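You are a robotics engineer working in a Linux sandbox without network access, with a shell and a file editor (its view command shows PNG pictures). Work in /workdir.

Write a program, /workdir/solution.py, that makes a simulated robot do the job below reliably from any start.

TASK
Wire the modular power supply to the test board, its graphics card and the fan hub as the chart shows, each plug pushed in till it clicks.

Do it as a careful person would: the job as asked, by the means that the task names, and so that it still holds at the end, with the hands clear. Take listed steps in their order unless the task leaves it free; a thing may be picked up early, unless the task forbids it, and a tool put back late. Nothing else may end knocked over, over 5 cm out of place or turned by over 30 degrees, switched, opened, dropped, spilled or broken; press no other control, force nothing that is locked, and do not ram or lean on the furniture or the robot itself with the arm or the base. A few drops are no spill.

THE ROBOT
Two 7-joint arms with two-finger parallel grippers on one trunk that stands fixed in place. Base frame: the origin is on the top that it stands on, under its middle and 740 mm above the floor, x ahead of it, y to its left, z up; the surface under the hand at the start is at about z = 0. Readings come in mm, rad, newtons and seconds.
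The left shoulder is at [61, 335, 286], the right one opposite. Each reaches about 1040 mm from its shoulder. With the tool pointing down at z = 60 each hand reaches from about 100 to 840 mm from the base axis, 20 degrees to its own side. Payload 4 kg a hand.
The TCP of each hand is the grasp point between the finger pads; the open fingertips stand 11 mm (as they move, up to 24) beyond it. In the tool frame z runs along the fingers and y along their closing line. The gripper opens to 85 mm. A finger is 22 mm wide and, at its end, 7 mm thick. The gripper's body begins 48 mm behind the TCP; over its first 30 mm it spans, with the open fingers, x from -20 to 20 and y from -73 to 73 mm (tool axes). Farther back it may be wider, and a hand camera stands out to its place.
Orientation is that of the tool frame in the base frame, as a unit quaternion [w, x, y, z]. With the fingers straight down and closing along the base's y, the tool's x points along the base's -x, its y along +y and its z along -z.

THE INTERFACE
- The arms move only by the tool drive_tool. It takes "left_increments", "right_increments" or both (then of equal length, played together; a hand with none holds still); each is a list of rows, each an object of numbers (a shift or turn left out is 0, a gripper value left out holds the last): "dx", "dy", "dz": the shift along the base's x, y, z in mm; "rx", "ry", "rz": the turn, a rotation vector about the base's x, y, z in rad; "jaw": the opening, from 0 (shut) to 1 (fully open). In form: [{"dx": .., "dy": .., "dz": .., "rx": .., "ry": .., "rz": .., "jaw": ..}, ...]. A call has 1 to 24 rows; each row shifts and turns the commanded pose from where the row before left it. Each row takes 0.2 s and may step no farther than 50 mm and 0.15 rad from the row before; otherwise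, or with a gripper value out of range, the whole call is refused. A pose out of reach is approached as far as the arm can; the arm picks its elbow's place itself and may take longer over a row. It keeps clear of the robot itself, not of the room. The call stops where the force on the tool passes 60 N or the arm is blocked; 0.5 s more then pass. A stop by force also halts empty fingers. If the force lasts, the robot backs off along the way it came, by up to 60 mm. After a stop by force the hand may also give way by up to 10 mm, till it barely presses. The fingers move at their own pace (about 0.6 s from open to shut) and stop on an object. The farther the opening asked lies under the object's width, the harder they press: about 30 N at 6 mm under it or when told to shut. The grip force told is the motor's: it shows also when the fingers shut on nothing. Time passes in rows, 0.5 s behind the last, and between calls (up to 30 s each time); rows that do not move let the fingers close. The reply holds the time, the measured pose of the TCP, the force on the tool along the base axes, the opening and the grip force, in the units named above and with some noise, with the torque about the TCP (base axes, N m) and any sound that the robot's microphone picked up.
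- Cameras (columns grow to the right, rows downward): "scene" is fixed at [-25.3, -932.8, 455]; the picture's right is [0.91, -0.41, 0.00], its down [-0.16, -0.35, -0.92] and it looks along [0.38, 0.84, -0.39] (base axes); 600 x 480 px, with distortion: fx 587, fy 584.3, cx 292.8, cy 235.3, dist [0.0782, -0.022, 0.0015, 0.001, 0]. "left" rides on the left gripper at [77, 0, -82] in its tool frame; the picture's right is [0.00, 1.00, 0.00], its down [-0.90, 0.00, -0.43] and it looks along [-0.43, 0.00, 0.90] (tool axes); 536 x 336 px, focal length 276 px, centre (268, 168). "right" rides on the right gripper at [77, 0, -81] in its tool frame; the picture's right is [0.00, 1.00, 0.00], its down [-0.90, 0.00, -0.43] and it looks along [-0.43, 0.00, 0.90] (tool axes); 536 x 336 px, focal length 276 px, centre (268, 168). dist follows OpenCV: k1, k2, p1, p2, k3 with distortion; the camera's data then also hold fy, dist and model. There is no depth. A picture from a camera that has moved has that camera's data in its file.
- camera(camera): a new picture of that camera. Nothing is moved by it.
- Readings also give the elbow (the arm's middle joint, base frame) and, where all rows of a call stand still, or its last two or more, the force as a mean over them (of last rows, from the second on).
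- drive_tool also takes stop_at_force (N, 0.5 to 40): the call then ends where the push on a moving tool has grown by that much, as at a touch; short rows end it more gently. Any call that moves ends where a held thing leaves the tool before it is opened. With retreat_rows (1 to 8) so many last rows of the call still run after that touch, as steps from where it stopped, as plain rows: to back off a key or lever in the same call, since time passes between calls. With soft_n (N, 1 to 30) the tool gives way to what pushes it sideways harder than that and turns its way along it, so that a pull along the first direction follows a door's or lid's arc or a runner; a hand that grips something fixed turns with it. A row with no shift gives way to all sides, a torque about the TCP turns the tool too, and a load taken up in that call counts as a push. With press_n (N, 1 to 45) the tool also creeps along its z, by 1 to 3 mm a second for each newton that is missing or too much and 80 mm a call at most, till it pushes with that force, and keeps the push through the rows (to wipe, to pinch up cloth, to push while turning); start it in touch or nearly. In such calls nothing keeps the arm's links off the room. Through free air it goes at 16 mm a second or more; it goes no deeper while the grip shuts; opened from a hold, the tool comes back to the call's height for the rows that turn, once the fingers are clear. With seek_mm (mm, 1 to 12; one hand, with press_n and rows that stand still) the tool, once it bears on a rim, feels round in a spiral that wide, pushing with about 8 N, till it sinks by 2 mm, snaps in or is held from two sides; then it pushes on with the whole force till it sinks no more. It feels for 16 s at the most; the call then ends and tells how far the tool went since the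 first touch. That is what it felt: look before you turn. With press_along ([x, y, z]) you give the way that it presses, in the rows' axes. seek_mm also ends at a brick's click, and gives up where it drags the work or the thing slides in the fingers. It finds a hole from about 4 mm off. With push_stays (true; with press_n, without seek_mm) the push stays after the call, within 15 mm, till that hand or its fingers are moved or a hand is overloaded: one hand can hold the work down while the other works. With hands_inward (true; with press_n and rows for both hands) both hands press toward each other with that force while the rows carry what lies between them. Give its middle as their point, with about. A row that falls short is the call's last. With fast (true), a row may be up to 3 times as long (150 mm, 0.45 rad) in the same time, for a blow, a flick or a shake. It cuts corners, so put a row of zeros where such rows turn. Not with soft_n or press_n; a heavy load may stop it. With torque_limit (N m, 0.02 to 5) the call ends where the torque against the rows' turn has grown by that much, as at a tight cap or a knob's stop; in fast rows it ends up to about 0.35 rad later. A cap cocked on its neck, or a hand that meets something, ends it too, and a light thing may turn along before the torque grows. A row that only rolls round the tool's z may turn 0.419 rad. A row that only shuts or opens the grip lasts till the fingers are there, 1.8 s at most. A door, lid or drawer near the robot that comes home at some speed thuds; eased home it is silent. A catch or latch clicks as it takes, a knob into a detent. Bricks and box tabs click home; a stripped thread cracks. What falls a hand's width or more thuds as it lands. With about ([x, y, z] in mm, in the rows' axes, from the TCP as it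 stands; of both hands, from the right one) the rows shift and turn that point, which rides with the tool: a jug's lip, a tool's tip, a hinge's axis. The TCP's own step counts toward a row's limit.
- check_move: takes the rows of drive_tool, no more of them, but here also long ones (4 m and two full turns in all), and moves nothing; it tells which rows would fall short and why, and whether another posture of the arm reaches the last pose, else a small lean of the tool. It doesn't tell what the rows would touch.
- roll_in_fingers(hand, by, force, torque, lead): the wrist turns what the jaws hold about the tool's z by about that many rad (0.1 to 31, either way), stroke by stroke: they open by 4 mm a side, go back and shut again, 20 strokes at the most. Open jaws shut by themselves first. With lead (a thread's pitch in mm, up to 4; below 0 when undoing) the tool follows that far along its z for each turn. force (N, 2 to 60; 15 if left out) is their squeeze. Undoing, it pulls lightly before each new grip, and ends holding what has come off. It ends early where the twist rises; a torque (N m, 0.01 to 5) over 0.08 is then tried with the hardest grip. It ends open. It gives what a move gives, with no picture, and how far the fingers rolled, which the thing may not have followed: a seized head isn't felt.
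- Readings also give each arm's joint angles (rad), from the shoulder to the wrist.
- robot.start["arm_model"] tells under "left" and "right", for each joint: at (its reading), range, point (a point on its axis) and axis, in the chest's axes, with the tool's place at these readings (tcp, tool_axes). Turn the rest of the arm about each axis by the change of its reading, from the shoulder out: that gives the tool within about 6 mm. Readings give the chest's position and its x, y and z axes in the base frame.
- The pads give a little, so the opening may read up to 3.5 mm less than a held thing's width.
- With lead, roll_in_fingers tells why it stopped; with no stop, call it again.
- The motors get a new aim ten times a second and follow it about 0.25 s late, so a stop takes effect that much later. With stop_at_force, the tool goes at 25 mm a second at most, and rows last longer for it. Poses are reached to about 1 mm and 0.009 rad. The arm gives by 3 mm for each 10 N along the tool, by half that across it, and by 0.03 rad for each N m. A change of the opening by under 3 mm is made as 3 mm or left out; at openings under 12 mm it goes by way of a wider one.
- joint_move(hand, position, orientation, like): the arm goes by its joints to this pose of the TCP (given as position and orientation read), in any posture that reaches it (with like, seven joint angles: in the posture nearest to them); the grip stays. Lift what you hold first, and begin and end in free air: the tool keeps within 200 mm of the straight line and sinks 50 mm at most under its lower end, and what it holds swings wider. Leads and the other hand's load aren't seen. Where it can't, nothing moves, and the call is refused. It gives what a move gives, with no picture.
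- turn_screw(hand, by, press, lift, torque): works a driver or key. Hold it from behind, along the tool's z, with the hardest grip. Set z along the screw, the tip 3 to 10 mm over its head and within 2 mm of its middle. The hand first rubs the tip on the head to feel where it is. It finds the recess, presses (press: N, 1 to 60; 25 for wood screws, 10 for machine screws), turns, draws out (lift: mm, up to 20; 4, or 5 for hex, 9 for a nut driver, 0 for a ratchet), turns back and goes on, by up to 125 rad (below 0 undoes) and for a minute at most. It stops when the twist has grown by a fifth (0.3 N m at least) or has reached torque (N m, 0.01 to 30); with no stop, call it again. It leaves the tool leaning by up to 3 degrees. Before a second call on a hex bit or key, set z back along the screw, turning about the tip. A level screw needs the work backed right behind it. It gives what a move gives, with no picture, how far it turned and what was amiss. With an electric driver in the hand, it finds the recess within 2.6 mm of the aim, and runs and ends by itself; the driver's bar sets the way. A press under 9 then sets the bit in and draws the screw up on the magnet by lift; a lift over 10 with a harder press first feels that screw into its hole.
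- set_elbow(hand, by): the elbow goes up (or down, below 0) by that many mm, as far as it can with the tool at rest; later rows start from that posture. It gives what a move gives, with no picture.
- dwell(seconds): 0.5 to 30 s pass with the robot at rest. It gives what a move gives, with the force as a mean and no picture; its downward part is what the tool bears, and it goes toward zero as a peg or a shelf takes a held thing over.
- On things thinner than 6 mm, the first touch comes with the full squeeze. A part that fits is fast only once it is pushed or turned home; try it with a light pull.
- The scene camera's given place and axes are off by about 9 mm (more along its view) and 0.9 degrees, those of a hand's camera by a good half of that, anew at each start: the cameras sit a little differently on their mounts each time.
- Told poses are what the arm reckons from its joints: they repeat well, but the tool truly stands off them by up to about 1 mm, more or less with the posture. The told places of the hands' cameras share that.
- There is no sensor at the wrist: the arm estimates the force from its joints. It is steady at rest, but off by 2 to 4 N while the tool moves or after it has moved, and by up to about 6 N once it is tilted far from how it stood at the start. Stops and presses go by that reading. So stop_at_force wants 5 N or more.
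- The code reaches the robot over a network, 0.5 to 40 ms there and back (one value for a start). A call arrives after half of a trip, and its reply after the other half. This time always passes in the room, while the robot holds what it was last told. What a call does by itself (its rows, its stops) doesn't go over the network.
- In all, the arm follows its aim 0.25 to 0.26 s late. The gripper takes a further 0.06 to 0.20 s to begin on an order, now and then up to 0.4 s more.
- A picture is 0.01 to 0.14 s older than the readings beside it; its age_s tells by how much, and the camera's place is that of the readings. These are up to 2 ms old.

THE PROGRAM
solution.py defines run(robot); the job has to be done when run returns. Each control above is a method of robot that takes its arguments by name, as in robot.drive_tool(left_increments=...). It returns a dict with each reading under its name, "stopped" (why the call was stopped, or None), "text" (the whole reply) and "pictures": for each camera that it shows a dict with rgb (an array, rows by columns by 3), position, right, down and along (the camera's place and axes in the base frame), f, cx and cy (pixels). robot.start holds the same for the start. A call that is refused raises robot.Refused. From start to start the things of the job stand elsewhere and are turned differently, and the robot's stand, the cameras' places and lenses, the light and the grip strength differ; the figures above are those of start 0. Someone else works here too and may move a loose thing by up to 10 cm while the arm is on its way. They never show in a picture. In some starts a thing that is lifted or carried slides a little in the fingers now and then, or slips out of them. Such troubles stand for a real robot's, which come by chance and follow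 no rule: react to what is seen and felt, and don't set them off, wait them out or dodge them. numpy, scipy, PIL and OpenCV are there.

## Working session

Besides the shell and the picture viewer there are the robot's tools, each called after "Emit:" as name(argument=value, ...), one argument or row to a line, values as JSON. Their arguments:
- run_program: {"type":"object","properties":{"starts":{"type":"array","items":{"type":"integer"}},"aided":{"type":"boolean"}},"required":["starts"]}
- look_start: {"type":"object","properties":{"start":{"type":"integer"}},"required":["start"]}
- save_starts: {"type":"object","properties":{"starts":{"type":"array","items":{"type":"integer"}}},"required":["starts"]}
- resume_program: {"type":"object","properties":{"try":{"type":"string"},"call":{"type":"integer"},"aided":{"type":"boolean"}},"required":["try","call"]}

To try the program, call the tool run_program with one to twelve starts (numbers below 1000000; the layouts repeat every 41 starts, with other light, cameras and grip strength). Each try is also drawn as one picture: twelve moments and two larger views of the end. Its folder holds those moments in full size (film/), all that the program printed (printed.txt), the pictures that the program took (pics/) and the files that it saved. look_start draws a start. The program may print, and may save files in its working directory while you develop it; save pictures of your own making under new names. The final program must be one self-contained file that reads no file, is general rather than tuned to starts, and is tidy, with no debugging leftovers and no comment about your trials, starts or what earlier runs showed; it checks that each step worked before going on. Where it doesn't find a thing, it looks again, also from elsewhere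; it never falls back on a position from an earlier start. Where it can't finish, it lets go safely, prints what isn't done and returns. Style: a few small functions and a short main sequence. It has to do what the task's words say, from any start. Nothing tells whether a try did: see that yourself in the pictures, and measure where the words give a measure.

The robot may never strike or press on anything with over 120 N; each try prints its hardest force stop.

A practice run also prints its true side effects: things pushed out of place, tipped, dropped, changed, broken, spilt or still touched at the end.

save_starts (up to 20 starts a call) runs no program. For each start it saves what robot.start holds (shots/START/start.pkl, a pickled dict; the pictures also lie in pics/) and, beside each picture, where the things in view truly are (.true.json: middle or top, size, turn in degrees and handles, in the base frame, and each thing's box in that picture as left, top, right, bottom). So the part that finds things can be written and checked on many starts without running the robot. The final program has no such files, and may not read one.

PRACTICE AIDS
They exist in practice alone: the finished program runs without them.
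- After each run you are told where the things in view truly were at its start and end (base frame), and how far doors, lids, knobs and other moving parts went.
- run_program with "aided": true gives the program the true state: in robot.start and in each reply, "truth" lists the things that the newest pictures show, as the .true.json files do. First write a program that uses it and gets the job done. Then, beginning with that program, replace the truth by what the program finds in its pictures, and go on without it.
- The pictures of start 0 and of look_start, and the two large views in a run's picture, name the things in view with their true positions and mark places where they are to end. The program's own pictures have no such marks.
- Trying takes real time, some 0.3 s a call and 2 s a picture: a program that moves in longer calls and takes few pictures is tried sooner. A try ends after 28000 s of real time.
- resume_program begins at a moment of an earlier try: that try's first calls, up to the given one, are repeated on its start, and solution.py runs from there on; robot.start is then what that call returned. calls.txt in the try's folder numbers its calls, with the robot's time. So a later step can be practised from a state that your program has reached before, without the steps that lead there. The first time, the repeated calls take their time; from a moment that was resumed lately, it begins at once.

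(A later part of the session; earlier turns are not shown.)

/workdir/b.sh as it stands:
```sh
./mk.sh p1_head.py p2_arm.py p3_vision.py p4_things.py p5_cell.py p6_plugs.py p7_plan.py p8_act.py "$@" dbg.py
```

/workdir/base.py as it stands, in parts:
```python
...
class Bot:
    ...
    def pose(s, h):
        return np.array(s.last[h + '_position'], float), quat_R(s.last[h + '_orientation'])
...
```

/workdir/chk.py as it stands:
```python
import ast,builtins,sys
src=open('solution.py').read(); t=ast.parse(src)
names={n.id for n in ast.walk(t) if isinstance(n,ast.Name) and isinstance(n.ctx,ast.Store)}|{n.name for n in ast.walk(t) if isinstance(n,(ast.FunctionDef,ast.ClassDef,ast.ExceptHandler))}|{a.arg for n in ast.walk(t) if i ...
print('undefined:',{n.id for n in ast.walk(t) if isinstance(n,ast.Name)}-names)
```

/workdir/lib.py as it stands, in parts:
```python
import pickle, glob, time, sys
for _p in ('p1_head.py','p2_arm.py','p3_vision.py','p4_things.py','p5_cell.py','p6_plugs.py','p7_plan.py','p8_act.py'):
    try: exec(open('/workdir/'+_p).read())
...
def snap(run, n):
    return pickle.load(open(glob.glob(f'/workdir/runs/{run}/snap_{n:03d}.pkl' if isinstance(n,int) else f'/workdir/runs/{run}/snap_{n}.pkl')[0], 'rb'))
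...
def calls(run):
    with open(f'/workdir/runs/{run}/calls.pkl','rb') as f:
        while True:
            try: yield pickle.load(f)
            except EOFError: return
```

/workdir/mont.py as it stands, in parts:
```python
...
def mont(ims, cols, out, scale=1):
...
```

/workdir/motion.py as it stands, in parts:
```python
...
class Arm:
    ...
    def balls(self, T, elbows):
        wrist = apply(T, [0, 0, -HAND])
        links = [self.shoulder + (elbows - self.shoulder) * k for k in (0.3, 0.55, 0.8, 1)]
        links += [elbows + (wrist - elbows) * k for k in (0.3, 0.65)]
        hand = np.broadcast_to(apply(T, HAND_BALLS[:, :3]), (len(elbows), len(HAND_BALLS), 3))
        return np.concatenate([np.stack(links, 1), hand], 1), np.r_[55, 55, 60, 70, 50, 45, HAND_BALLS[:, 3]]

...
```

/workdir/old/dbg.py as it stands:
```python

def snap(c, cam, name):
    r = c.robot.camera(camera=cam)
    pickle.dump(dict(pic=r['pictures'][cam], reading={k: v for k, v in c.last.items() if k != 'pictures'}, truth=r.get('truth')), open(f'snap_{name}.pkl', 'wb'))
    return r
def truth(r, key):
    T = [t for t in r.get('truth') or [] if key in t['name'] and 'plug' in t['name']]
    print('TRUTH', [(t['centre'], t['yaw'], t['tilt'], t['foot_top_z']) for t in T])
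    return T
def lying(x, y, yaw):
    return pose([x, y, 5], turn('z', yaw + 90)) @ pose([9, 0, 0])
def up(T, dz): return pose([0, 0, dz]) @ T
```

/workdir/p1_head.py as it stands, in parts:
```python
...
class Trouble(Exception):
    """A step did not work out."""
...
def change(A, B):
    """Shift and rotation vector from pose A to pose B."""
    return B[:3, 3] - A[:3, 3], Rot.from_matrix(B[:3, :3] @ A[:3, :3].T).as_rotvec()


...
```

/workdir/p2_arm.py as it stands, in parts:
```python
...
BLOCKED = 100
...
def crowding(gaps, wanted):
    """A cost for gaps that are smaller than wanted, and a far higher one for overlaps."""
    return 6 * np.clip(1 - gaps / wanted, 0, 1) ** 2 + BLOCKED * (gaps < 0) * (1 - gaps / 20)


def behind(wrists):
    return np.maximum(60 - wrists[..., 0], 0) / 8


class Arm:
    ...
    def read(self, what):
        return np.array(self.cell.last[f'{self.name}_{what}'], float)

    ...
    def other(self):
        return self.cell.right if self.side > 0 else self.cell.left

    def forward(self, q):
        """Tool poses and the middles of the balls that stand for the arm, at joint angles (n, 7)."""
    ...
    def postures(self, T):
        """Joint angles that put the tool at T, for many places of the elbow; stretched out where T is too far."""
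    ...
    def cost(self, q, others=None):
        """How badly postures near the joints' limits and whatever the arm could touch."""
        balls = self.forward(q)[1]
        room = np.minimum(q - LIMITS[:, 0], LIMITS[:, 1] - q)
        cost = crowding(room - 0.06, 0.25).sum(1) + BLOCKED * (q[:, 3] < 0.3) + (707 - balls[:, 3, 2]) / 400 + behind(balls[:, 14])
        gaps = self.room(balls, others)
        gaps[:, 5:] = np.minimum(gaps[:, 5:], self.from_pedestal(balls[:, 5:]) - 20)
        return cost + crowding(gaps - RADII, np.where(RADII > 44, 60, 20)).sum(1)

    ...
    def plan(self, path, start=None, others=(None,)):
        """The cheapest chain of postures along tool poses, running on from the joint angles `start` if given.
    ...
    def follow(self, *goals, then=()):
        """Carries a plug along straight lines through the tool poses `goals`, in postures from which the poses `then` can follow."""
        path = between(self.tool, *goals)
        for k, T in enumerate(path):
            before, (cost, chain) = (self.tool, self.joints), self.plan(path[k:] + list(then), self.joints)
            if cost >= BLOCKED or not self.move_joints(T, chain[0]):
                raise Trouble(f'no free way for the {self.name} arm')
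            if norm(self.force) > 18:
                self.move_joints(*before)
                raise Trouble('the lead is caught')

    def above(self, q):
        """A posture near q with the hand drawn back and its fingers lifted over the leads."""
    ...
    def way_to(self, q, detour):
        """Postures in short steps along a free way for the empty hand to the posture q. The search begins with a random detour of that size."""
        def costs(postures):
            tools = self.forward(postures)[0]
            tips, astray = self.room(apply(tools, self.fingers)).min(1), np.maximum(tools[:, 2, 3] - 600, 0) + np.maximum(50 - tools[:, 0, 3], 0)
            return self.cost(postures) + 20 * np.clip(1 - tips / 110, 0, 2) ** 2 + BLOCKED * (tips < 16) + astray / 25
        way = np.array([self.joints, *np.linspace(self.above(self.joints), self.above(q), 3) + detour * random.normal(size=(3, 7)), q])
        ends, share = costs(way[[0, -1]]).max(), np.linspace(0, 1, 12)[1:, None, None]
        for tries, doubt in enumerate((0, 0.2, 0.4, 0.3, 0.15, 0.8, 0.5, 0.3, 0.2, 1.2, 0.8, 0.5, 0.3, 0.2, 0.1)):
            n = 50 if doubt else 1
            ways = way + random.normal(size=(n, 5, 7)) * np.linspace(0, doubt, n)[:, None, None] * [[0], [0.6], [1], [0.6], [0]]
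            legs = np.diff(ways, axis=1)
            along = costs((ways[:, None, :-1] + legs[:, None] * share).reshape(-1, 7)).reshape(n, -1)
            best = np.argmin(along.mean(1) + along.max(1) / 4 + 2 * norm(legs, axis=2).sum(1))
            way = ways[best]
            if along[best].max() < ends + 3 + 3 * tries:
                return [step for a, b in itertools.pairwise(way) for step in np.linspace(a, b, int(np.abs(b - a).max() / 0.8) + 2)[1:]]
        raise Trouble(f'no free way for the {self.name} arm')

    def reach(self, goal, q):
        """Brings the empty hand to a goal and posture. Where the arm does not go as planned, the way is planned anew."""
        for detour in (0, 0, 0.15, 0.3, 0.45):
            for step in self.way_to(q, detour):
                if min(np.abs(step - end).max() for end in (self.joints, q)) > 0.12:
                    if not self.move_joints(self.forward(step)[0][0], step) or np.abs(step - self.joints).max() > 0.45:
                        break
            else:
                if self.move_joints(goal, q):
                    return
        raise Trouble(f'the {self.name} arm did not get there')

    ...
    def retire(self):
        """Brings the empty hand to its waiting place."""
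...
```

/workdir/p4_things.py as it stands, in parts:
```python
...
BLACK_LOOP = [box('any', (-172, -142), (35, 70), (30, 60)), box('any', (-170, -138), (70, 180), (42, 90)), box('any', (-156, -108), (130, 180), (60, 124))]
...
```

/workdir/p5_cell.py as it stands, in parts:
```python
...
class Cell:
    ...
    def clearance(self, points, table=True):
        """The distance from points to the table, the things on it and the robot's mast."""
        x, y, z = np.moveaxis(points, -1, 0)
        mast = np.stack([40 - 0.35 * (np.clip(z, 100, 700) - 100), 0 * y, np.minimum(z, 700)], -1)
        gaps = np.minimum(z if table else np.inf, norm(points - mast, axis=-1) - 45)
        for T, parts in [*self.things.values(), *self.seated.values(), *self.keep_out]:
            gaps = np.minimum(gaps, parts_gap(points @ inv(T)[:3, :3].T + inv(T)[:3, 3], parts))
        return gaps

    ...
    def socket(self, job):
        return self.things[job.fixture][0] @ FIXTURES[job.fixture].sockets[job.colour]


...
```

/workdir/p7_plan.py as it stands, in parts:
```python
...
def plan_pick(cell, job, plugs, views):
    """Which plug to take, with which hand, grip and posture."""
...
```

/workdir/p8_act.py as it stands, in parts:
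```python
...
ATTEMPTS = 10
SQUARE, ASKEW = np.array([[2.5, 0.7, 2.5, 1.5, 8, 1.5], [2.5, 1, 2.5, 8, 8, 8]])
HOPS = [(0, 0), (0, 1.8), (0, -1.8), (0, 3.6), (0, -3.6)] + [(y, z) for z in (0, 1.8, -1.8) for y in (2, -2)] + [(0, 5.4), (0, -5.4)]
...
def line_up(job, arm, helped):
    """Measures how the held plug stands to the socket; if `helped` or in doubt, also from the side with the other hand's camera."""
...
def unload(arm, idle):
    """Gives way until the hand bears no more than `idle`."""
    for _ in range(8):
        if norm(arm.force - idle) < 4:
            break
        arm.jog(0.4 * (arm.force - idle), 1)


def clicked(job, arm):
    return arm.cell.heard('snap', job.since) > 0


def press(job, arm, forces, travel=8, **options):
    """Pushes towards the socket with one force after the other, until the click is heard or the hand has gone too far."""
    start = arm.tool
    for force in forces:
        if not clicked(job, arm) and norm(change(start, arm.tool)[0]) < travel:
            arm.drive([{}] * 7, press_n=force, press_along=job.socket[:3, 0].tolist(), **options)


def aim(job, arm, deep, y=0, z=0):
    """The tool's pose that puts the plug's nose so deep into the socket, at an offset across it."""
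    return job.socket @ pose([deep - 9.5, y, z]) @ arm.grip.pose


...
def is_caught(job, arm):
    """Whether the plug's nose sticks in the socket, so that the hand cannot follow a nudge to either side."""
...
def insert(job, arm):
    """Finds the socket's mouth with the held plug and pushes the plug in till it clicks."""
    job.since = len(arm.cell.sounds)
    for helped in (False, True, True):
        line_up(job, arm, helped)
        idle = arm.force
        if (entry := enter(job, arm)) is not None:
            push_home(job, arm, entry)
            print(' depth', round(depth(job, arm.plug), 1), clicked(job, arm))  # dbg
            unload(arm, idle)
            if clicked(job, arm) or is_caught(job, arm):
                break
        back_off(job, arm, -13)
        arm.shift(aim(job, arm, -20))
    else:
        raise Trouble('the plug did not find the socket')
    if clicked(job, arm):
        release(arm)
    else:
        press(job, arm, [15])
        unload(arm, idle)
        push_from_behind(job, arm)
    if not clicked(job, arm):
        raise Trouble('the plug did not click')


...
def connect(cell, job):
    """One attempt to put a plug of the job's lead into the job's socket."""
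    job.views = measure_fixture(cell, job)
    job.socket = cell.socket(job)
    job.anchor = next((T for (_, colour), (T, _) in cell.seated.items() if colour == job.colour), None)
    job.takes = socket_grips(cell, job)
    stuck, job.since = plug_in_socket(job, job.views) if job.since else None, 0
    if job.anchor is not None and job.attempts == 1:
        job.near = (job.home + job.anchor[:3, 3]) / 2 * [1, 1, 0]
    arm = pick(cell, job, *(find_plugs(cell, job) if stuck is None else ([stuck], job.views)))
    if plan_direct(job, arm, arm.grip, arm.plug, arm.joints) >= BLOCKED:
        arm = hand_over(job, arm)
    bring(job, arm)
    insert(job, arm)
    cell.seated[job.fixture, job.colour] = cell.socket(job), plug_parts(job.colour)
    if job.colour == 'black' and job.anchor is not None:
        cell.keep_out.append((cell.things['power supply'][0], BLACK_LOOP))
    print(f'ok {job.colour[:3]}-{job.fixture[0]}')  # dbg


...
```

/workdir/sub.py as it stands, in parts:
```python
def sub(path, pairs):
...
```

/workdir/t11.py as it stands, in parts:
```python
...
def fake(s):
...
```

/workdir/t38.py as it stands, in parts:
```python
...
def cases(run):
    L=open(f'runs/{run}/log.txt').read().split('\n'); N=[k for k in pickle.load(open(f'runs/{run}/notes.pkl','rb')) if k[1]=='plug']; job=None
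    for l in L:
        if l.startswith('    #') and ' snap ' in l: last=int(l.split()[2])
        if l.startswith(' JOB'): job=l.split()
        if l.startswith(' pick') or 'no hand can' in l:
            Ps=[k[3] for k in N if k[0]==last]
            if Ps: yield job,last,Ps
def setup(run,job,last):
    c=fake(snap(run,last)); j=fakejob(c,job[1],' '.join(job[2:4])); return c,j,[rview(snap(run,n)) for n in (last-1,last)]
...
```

```bash
cd /workdir; cat > t90.py <<'E'
from t38 import *
for run in ('040_start132','040_start144'):
    job,last,Ps=next(cases(run)); c,j,vs=setup(run,job,last)
    st=snap(run,last)['state']
    print('rest logged',st['rest'], 'now', c.left.rest, c.right.rest)
    for a in c.arms: a.rest=st['rest'][a.name]
    with contextlib.redirect_stdout(io.StringIO()): o=plan_pick(c,j,Ps,vs)
    print(o.arm.name,o.use,o.postures[0],o.postures[-1])
    for a in c.arms:
        c.last[a.name+'_joint angles']=a.rest; T=a.forward(a.rest)[0][0]; c.last[a.name+'_position']=T[:3,3]; c.last[a.name+'_orientation']=np.roll(Rot.from_matrix(T[:3,:3]).as_quat(),1)
    a=o.arm; q=o.postures[0]
    print('above',a.above(q), a.above(a.joints))
    line=np.linspace(a.joints,a.above(q),12); T,b=a.forward(line)
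    print(np.c_[line,T[:,:3,3],a.cost(line)].round(1))
    pickle.dump((c,q),open(f'w_{run}.pkl','wb'))
E
python3 t90.py
```

```text
rest logged {'left': array([-1.78, -0.51, -0.71,  1.78, -0.33,  1.75, -2.06]), 'right': array([ 0.31,  0.49,  1.92,  1.56, -0.47,  1.74, -1.58])} now [-1.63 -0.46 -0.68  1.78 -0.28  1.72 -2.18] [ 0.99 -0.49  1.23  1.56 -2.68 -1.74  0.28]
left socket [-2.1  -1.38  1.7   0.6   1.37  1.66  1.04] [-2.49 -1.01  2.29  1.45  0.82  1.06  1.46]
above [-2.13 -1.19  1.64  0.63  1.3   1.84  1.01] [-1.78 -0.51 -0.71  1.78 -0.33  1.75 -2.06]
[[  -1.8   -0.5   -0.7    1.8   -0.3    1.8   -2.1  250.   400.   400.     0.2]
 [  -1.8   -0.6   -0.5    1.7   -0.2    1.8   -1.8  188.7  454.1  459.     0.3]
 [  -1.8   -0.6   -0.3    1.6   -0.     1.8   -1.5  104.3  470.4  522.8    0.3]
 [  -1.9   -0.7   -0.1    1.5    0.1    1.8   -1.2    9.1  441.2  580.3    0.5]
 [  -1.9   -0.8    0.1    1.4    0.3    1.8   -0.9  -81.5  366.   620.1    1.1]
 [  -1.9   -0.8    0.4    1.3    0.4    1.8   -0.7 -151.4  252.1  632.6    4.4]
 [  -2.    -0.9    0.6    1.2    0.6    1.8   -0.4 -186.9  114.1  612.2  193.8]
 [  -2.    -0.9    0.8    1.     0.7    1.8   -0.1 -178.8  -29.   559.1 1160.7]
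 [  -2.    -1.     1.     0.9    0.9    1.8    0.2 -124.5 -156.8  479.4    1.2]
 [  -2.1   -1.1    1.2    0.8    1.     1.8    0.5  -28.4 -251.3  384.8   10.8]
 [  -2.1   -1.1    1.4    0.7    1.2    1.8    0.7   99.1 -300.9  290.4 3201.9]
 [  -2.1   -1.2    1.6    0.6    1.3    1.8    1.   243.2 -302.2  212.   678.8]]
rest logged {'left': array([-1.96, -0.51, -0.77,  1.76, -0.35,  1.75, -1.94]), 'right': array([ 0.47,  0.49,  2.02,  1.62, -0.44,  1.73, -1.62])} now [-1.63 -0.46 -0.68  1.78 -0.28  1.72 -2.18] [ 0.95 -0.49  1.12  1.62 -2.7  -1.73  0.19]
left socket [-2.4  -1.18  1.87  1.31 -2.02 -1.4  -1.44] [-2.37 -0.92  2.42  1.54 -2.44 -0.95 -1.71]
above [-2.37 -1.01  1.79  1.1  -2.16 -1.64 -1.33] [-1.96 -0.51 -0.77  1.76 -0.35  1.75 -1.94]
[[  -2.    -0.5   -0.8    1.8   -0.3    1.7   -1.9  250.   430.   400.     0.3]
 [  -2.    -0.6   -0.5    1.7   -0.5    1.4   -1.9  278.3  550.9  481.7  995.7]
 [  -2.    -0.6   -0.3    1.6   -0.7    1.1   -1.8  233.3  641.   628.8 3501. ]
 [  -2.1   -0.6   -0.1    1.6   -0.8    0.8   -1.8  118.3  648.   802.8 3075.3]
 [  -2.1   -0.7    0.2    1.5   -1.     0.5   -1.7  -31.7  543.   951.1  137.5]
 [  -2.1   -0.7    0.4    1.5   -1.2    0.2   -1.7 -164.6  337.2 1025.7    6.7]
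 [  -2.2   -0.8    0.6    1.4   -1.3   -0.1   -1.6 -234.5   79.5  999.8    7.7]
 [  -2.2   -0.8    0.9    1.3   -1.5   -0.4   -1.5 -220.  -162.1  878.2    6.3]
 [  -2.3   -0.9    1.1    1.3   -1.7   -0.7   -1.5 -130.6 -326.6  693.7    2.3]
 [  -2.3   -0.9    1.3    1.2   -1.8   -1.    -1.4    0.4 -382.7  494.8    4.2]
 [  -2.3   -1.     1.6    1.2   -2.    -1.3   -1.4  132.7 -336.1  328.3 2729.7]
 [  -2.4   -1.     1.8    1.1   -2.2   -1.6   -1.3  235.6 -222.5  225.   380. ]]
```

```bash
cd /workdir; mkdir -p bak/c10; cp p*.py dbg.py bak/c10/; cat sub.py; cat > e.py <<'E'
from sub import sub
sub('p2_arm.py', [
("""        cost = crowding(room - 0.06, 0.25).sum(1) + BLOCKED * (q[:, 3] < 0.3) + (707 - balls[:, 3, 2]) / 400 + behind(balls[:, 14])
""","""        wound_up = np.maximum(np.abs(q[:, 2] - q[:, 0]) - 2.8, 0)  # To get there, the forearm would swing round behind the shoulder.
        cost = crowding(room - 0.06, 0.25).sum(1) + BLOCKED * (q[:, 3] < 0.3) + (707 - balls[:, 3, 2]) / 400 + behind(balls[:, 14]) + 15 * wound_up
"""),
("""        raise Trouble(f'no free way for the {self.name} arm')

    def reach""","""
    def reach"""),
("""Postures in short steps along a free way for the empty hand to the posture q. The search""","""Postures in short steps along a free way for the empty hand to the posture q, or None. The search"""),
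("""        for detour in (0, 0, 0.15, 0.3, 0.45):
            for step in self.way_to(q, detour):
""","""        for way in filter(None, (self.way_to(q, detour) for detour in (0, 0, 0.15, 0.3, 0.45))):
            for step in way:
"""),
])
E
python3 e.py; python3 t90.py | grep -v '^ \[\|^\[\['
```

```text
def sub(path, pairs):
    s=open(path).read()
    for a,b in pairs:
        if isinstance(a,tuple):
            i=s.index(a[0]); j=s.index(a[1],i) if a[1] else len(s); s=s[:i]+b+s[j:]
        else:
            assert a in s,(path,a); s=s.replace(a,b)
    open(path,'w').write(s)
rest logged {'left': array([-1.78, -0.51, -0.71,  1.78, -0.33,  1.75, -2.06]), 'right': array([ 0.31,  0.49,  1.92,  1.56, -0.47,  1.74, -1.58])} now [-1.63 -0.46 -0.68  1.78 -0.28  1.72 -2.18] [ 0.99 -0.49  1.23  1.56 -2.68 -1.74  0.28]
left socket [ 1.07  1.28 -1.03  0.6   0.98  1.53  1.1 ] [ 0.72  0.95 -0.7   1.45  0.68  0.99  1.55]
above [ 1.05  1.09 -1.08  0.63  0.92  1.71  1.08] [-1.78 -0.51 -0.71  1.78 -0.33  1.75 -2.06]
rest logged {'left': array([-1.96, -0.51, -0.77,  1.76, -0.35,  1.75, -1.94]), 'right': array([ 0.47,  0.49,  2.02,  1.62, -0.44,  1.73, -1.62])} now [-1.63 -0.46 -0.68  1.78 -0.28  1.72 -2.18] [ 0.95 -0.49  1.12  1.62 -2.7  -1.73  0.19]
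left socket [ 0.81  1.05 -1.    1.31 -2.25 -1.24 -1.34] [ 0.85  0.87 -0.55  1.54 -2.59 -0.88 -1.6 ]
above [ 0.83  0.89 -1.07  1.1  -2.38 -1.52 -1.22] [-1.96 -0.51 -0.77  1.76 -0.35  1.75 -1.94]
```

```bash
cd /workdir; cat > t91.py <<'E'
from t11 import *
def setq(c,a,q):
    c.last[a.name+'_joint angles']=q; T=a.forward(q)[0][0]; c.last[a.name+'_position']=T[:3,3]; c.last[a.name+'_orientation']=np.roll(Rot.from_matrix(T[:3,:3]).as_quat(),1); c.last[a.name+'_width']=40.
res=[]
for run in sys.argv[1:]:
    c=fake(snap(run,20)); st=snap(run,20)['state']; C=list(calls(run))
    for a in c.arms: a.rest=st['rest'][a.name]
    goals=[(kw['hand'],pose(kw['position'],Rot.from_quat(np.roll(kw['orientation'],-1)).as_matrix())) for (k,n,kw,l,r),nx in zip(C,C[1:]) if k>40 and n=='joint_move' and r and (nx[1]!='joint_move' or nx[0]>k+1) and kw['position'][2]<260]
    for h,T in goals[::4]:
        for a in c.arms: setq(c,a,a.rest)
        a=getattr(c,h); cost,(q,)=a.plan([T])
        if cost>=BLOCKED: continue
        for k,d in enumerate((0,0,.15,.3,.45)):
            w=a.way_to(q,d)
            if w is not None: break
        if w is None: print(run,h,'FAIL',q,cost); res.append((9,0,0,0)); continue
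        P=a.forward(np.array(w))[0][:,:3,3]; res.append((k,P[:,2].max(),P[:,0].min(),len(w)))
        if k or P[:,2].max()>750 or P[:,0].min()<30: print(run,h,k,a.rest,q,round(P[:,2].max()),round(P[:,0].min()),len(w),flush=True)
res=np.array(res); print(len(res),np.bincount(res[:,0].astype(int)),np.percentile(res[:,1],[50,90,99]),np.percentile(res[:,2],[1,10,50]),res[:,3].mean())
E
time python3 t91.py 040_start132 040_start135 040_start144 040_start128 040_start159 040_start160
```

```text
142 [142] [400.   400.03 579.33] [144.14 218.21 250.  ] 4.711267605633803
real	0m10.845s
user	0m10.597s
sys	0m0.295s
```

```bash
cd /workdir; for r in $(ls -d runs/0[234]*_start* | xargs -n1 basename); do [ -f runs/$r/log.txt ] && awk -v r=$r '/^ JOB/{j=$2" "$3" "$5; s=""} /^ (rim|hop|depth|caught|steer)/{x=$0; sub(/\[.*/,"",x); s=s"|"x} /^ wedge/{print r, j, s, $0}' runs/$r/log.txt; done | sed 's/| /|/g; s/hop //g; s/ |/|/g' | grep -v "power" | cut -c1-330; ls -d runs/0[234]*_start* | wc -l
```

```text
024_start10 black test 1|rim -8.8|rim 1.9|0 0 -0.1|0 1.8 2.6|depth 5.9 False|caught 0.9  wedge [10.2 12.5] 0
024_start17 black test 0|rim -3.5|0 0 2.9|depth 2.1 False|caught 0.9  wedge [ 1.6 10. ] 0
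024_start20 black test 1|rim -4.4|0 0 0.1|0 1.8 0.4|0 -1.8 0.1|0 3.6 0.7|0 -3.6 0.5|2 0 0.3|-2 0 0.7|2 1.8 0.7|-2 1.8 0.6|2 -1.8 -0.3|-2 -1.8 0.5|0 5.4 0.8|0 -5.4 -0.6|rim -1.5|0 0 1.0|0 1.8 1.7|depth 3.0 False|caught 0.9  wedge [-0.7 22.8] 0
025_start41 blue fan 0|rim -4.7|0 0 8.5|0 1.8 4.4|depth 0.0 False|caught 4.0  wedge [10.  23.1] 0
025_start61 red test 0|rim -5.1|0 0 10.1|0 1.8 4.8|depth 3.1 False|caught 3.0  wedge [12.1 23.2] 0
025_start78 black test 0|rim 0.4|0 0 2.3|depth 8.4 False|caught 0.9  wedge [12.  27.3] 0
032_start87 white test 1|rim -2.9|rim -4.0|0 0 0.5|0 1.8 2.0|steer 3.1|steer 2.0|steer 0.7|depth 8.1 False|caught 0.9  wedge [12.7 23.7] 0
032_start87 white test 2|rim -6.1|rim -2.5|0 0 0.2|0 1.8 0.0|0 -1.8 0.3|0 3.6 0.3|0 -3.6 1.9|2 0 -4.2|-2 0 -1.6|2 1.8 -1.3|-2 1.8 -0.6|2 -1.8 -1.3|-2 -1.8 -0.6|0 5.4 -0.2|0 -5.4 -0.3|rim -13.9|rim -2.6|0 0 3.4|depth 1.7 False|caught 1.1  wedge [ 8.6 11.8] 0
032_start87 white test 7|rim -0.7|0 0 2.9|depth 4.2 False|caught 0.9  wedge [11.9 26.9] 0
032_start87 white test 9|rim 0.1|0 0 2.7|depth 7.3 False|caught 1.2  wedge [10.3 15.9] 0
032_start98 black test 1|rim -0.2|0 0 0.0|0 1.8 0.2|0 -1.8 3.8|depth 6.6 False|caught 0.3  wedge [ 6.8 19.1] 0
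032_start98 blue fan 0|rim -0.4|0 0 0.9|0 1.8 0.6|0 -1.8 0.8|0 3.6 0.2|0 -3.6 0.8|2 0 3.3|depth 6.1 False|caught 1.0  wedge [ 4.3 24.2] 0
032_start98 red test 0|rim 3.7|rim 5.2|0 0 0.4|0 1.8 0.5|0 -1.8 4.0|depth 11.9 False|caught 0.5  wedge [5.  7.6] 1
040_start151 blue fan 1|rim -0.4|0 0 0.6|0 1.8 0.4|0 -1.8 -0.1|0 3.6 0.2|0 -3.6 0.3|2 0 0.8|-2 0 1.0|2 1.8 0.8|-2 1.8 1.1|2 -1.8 0.7|-2 -1.8 0.8|0 5.4 1.2|0 -5.4 7.7|rim -0.5|0 0 0.3|0 1.8 -0.0|0 -1.8 0.3|0 3.6 0.2|0 -3.6 0.5|2 0 1.9|-2 0 -0.3|2 1.8 0.4|-2 1.8 0.2|2 -1.8 2.8|depth 3.3 False|caught 0.7  wedge [-6.2 -2.6] 1
73
```

```bash
cd /workdir; cat > e.py <<'E'
from sub import sub
sub('p8_act.py', [
("[[2.5, 0.7, 2.5, 1.5, 8, 1.5],", "[[2.5, 0.7, 2.5, 1, 8, 1],"),
("""    for helped in (False, True, True):
        line_up(job, arm, helped)
""","""    for tries in range(3):
        line_up(job, arm, helped=tries > 0)
"""),
("""            if clicked(job, arm) or is_caught(job, arm):
                break
""","""            likely_in = job.socket[2, 0] > -0.5 and norm(change(entry, aim(job, arm, 0))[0] @ job.socket[:3, 1:3]) < 3
            if clicked(job, arm) or (likely_in or tries == 2) and is_caught(job, arm):
                break
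"""),
("""        press(job, arm, [15])
        unload(arm, idle)
""","""        press(job, arm, [15])
        unload(arm, idle)
        arm.other.retire()
"""),
])
E
python3 e.py; ls shots | head -50 | tr '\n' ' '; ls shots/34/pics runs/038_start157 runs/039_start157 | head -40; ls runs | grep -E "start(42|68|75|76|83|109|116|117|1|27|34|35)$"
```

```text
0 1 10 11 12 13 14 15 16 17 18 19 2 20 21 22 23 24 25 26 27 28 29 3 30 31 32 33 34 35 36 37 38 39 4 5 6 7 8 9 runs/038_start157:

runs/039_start157:
pics

shots/34/pics:
000_left.json
000_left.png
000_left.true.json
000_right.json
000_right.png
000_right.true.json
000_scene.json
000_scene.png
000_scene.true.json
032_start83
033_start68
033_start76
033_start83
034_start83
035_start76
036_start76
037_start76
```

```bash
cd /workdir; cat ms.py t87.py; grep -n "JOB white" -A12 runs/033_start76/log.txt | grep snap | head -12; grep -n "snap" runs/033_start76/log.txt | head -8
```

```text
import sys
exec(open('/workdir/lib.py').read())
run=sys.argv[1]; ns=eval(sys.argv[2]); cols=int(sys.argv[3]); sc=float(sys.argv[4]) if len(sys.argv)>4 else 1
ims=[]
for n in ns:
    im=(255*(snap(run,n)['pic']['rgb']/255.)**0.75).astype(np.uint8); im=cv2.resize(im,None,fx=sc,fy=sc,interpolation=cv2.INTER_AREA)
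    cv2.putText(im,str(n),(3,14),0,.5,(255,255,0),1); ims.append(im)
mont(ims,cols,'/workdir/v/a.png')
exec(open('/workdir/lib.py').read())
# crops round a point: t87.py RUN "[snaps]" x,y,z half_mm cols
run,ns,p,half,cols=sys.argv[1],eval(sys.argv[2]),np.array(eval(sys.argv[3]),float),float(sys.argv[4]),int(sys.argv[5]); ims=[]
for n in ns:
    v=rview(snap(run,n)); z=apply(inv(v.camera),p)[2]; h=half*276/z
    im=draw(v,[],p,h,170/h,0.65); cv2.putText(im,str(n),(3,14),0,.5,(255,255,0),1); ims.append(im)
mont(ims,cols,'/workdir/v/a.png')
3:    #3 snap 0 left
6:    #6 snap 1 left
9:    #9 snap 2 left
12:    #12 snap 3 right
15:    #15 snap 4 right
18:    #18 snap 5 right
31:    #30 snap 6 left
36:    #35 snap 7 left
```

```bash
cd /workdir; python3 - <<'E'
exec(open('/workdir/lib.py').read())
ims=[]
for run,n in (('033_start76',1),('033_start76',2),('033_start83',1),('033_start83',2),('033_start68',1),('033_start68',2)):
    try:
        im=(255*(snap(run,n)['pic']['rgb']/255.)**0.75).astype(np.uint8); im=cv2.resize(im,None,fx=1.3,fy=1.3,interpolation=cv2.INTER_CUBIC); cv2.putText(im,f'{run} {n}',(3,14),0,.5,(255,255,0),1); ims.append(im)
    except Exception as e: print(run,n,e)
mont(ims,2,'/workdir/v/a.png')
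E
```

```text
(no output)
```

View /workdir/v/a.png

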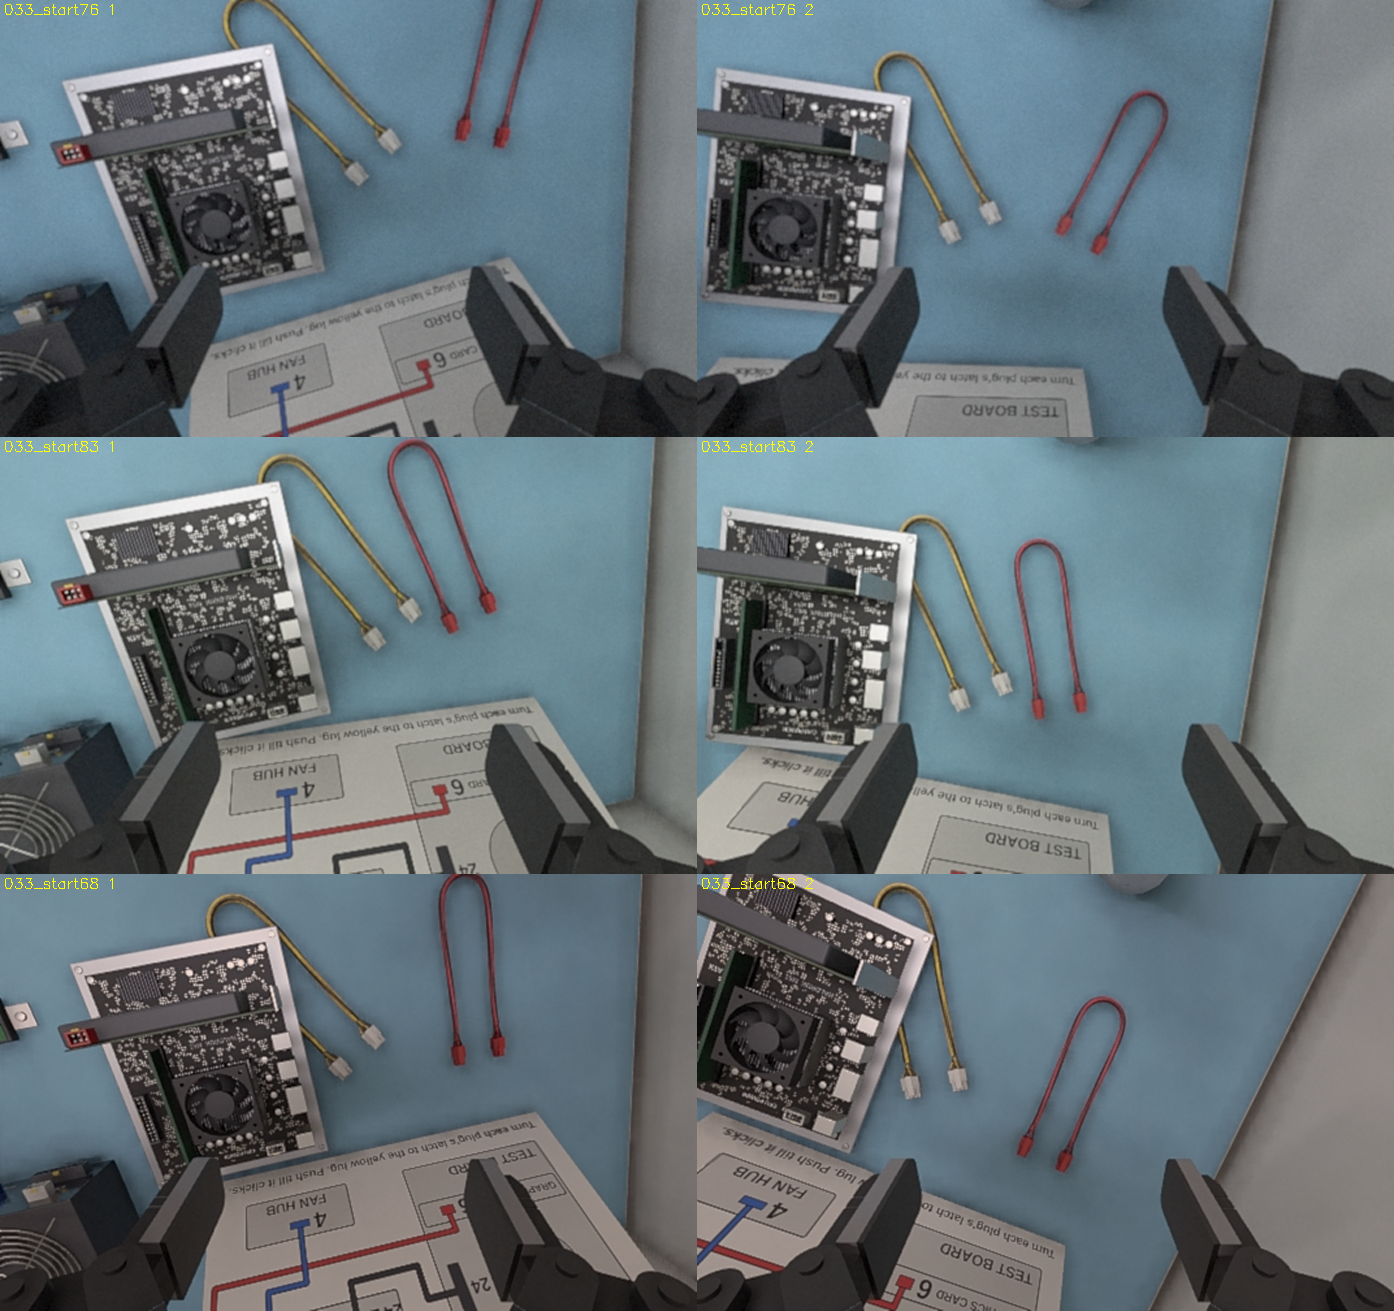

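```bash
cd /workdir; cat > e.py <<'E'
from sub import sub
sub('p8_act.py', [
("""    if job.colour == 'black' and job.anchor is not None:
        cell.keep_out.append((cell.things['power supply'][0], BLACK_LOOP))
""",""),
])
sub('p5_cell.py', [
("""        for T, parts in [*self.things.values(), *self.seated.values(), *self.keep_out]:
""","""        loop = [(self.things['power supply'][0], BLACK_LOOP)] if sum(colour == 'black' for _, colour in self.seated) == 2 else []
        for T, parts in [*self.things.values(), *self.seated.values(), *self.keep_out, *loop]:
"""),
])
E
python3 e.py; ./b.sh; python3 chk.py
```

```text
undefined: set()
```

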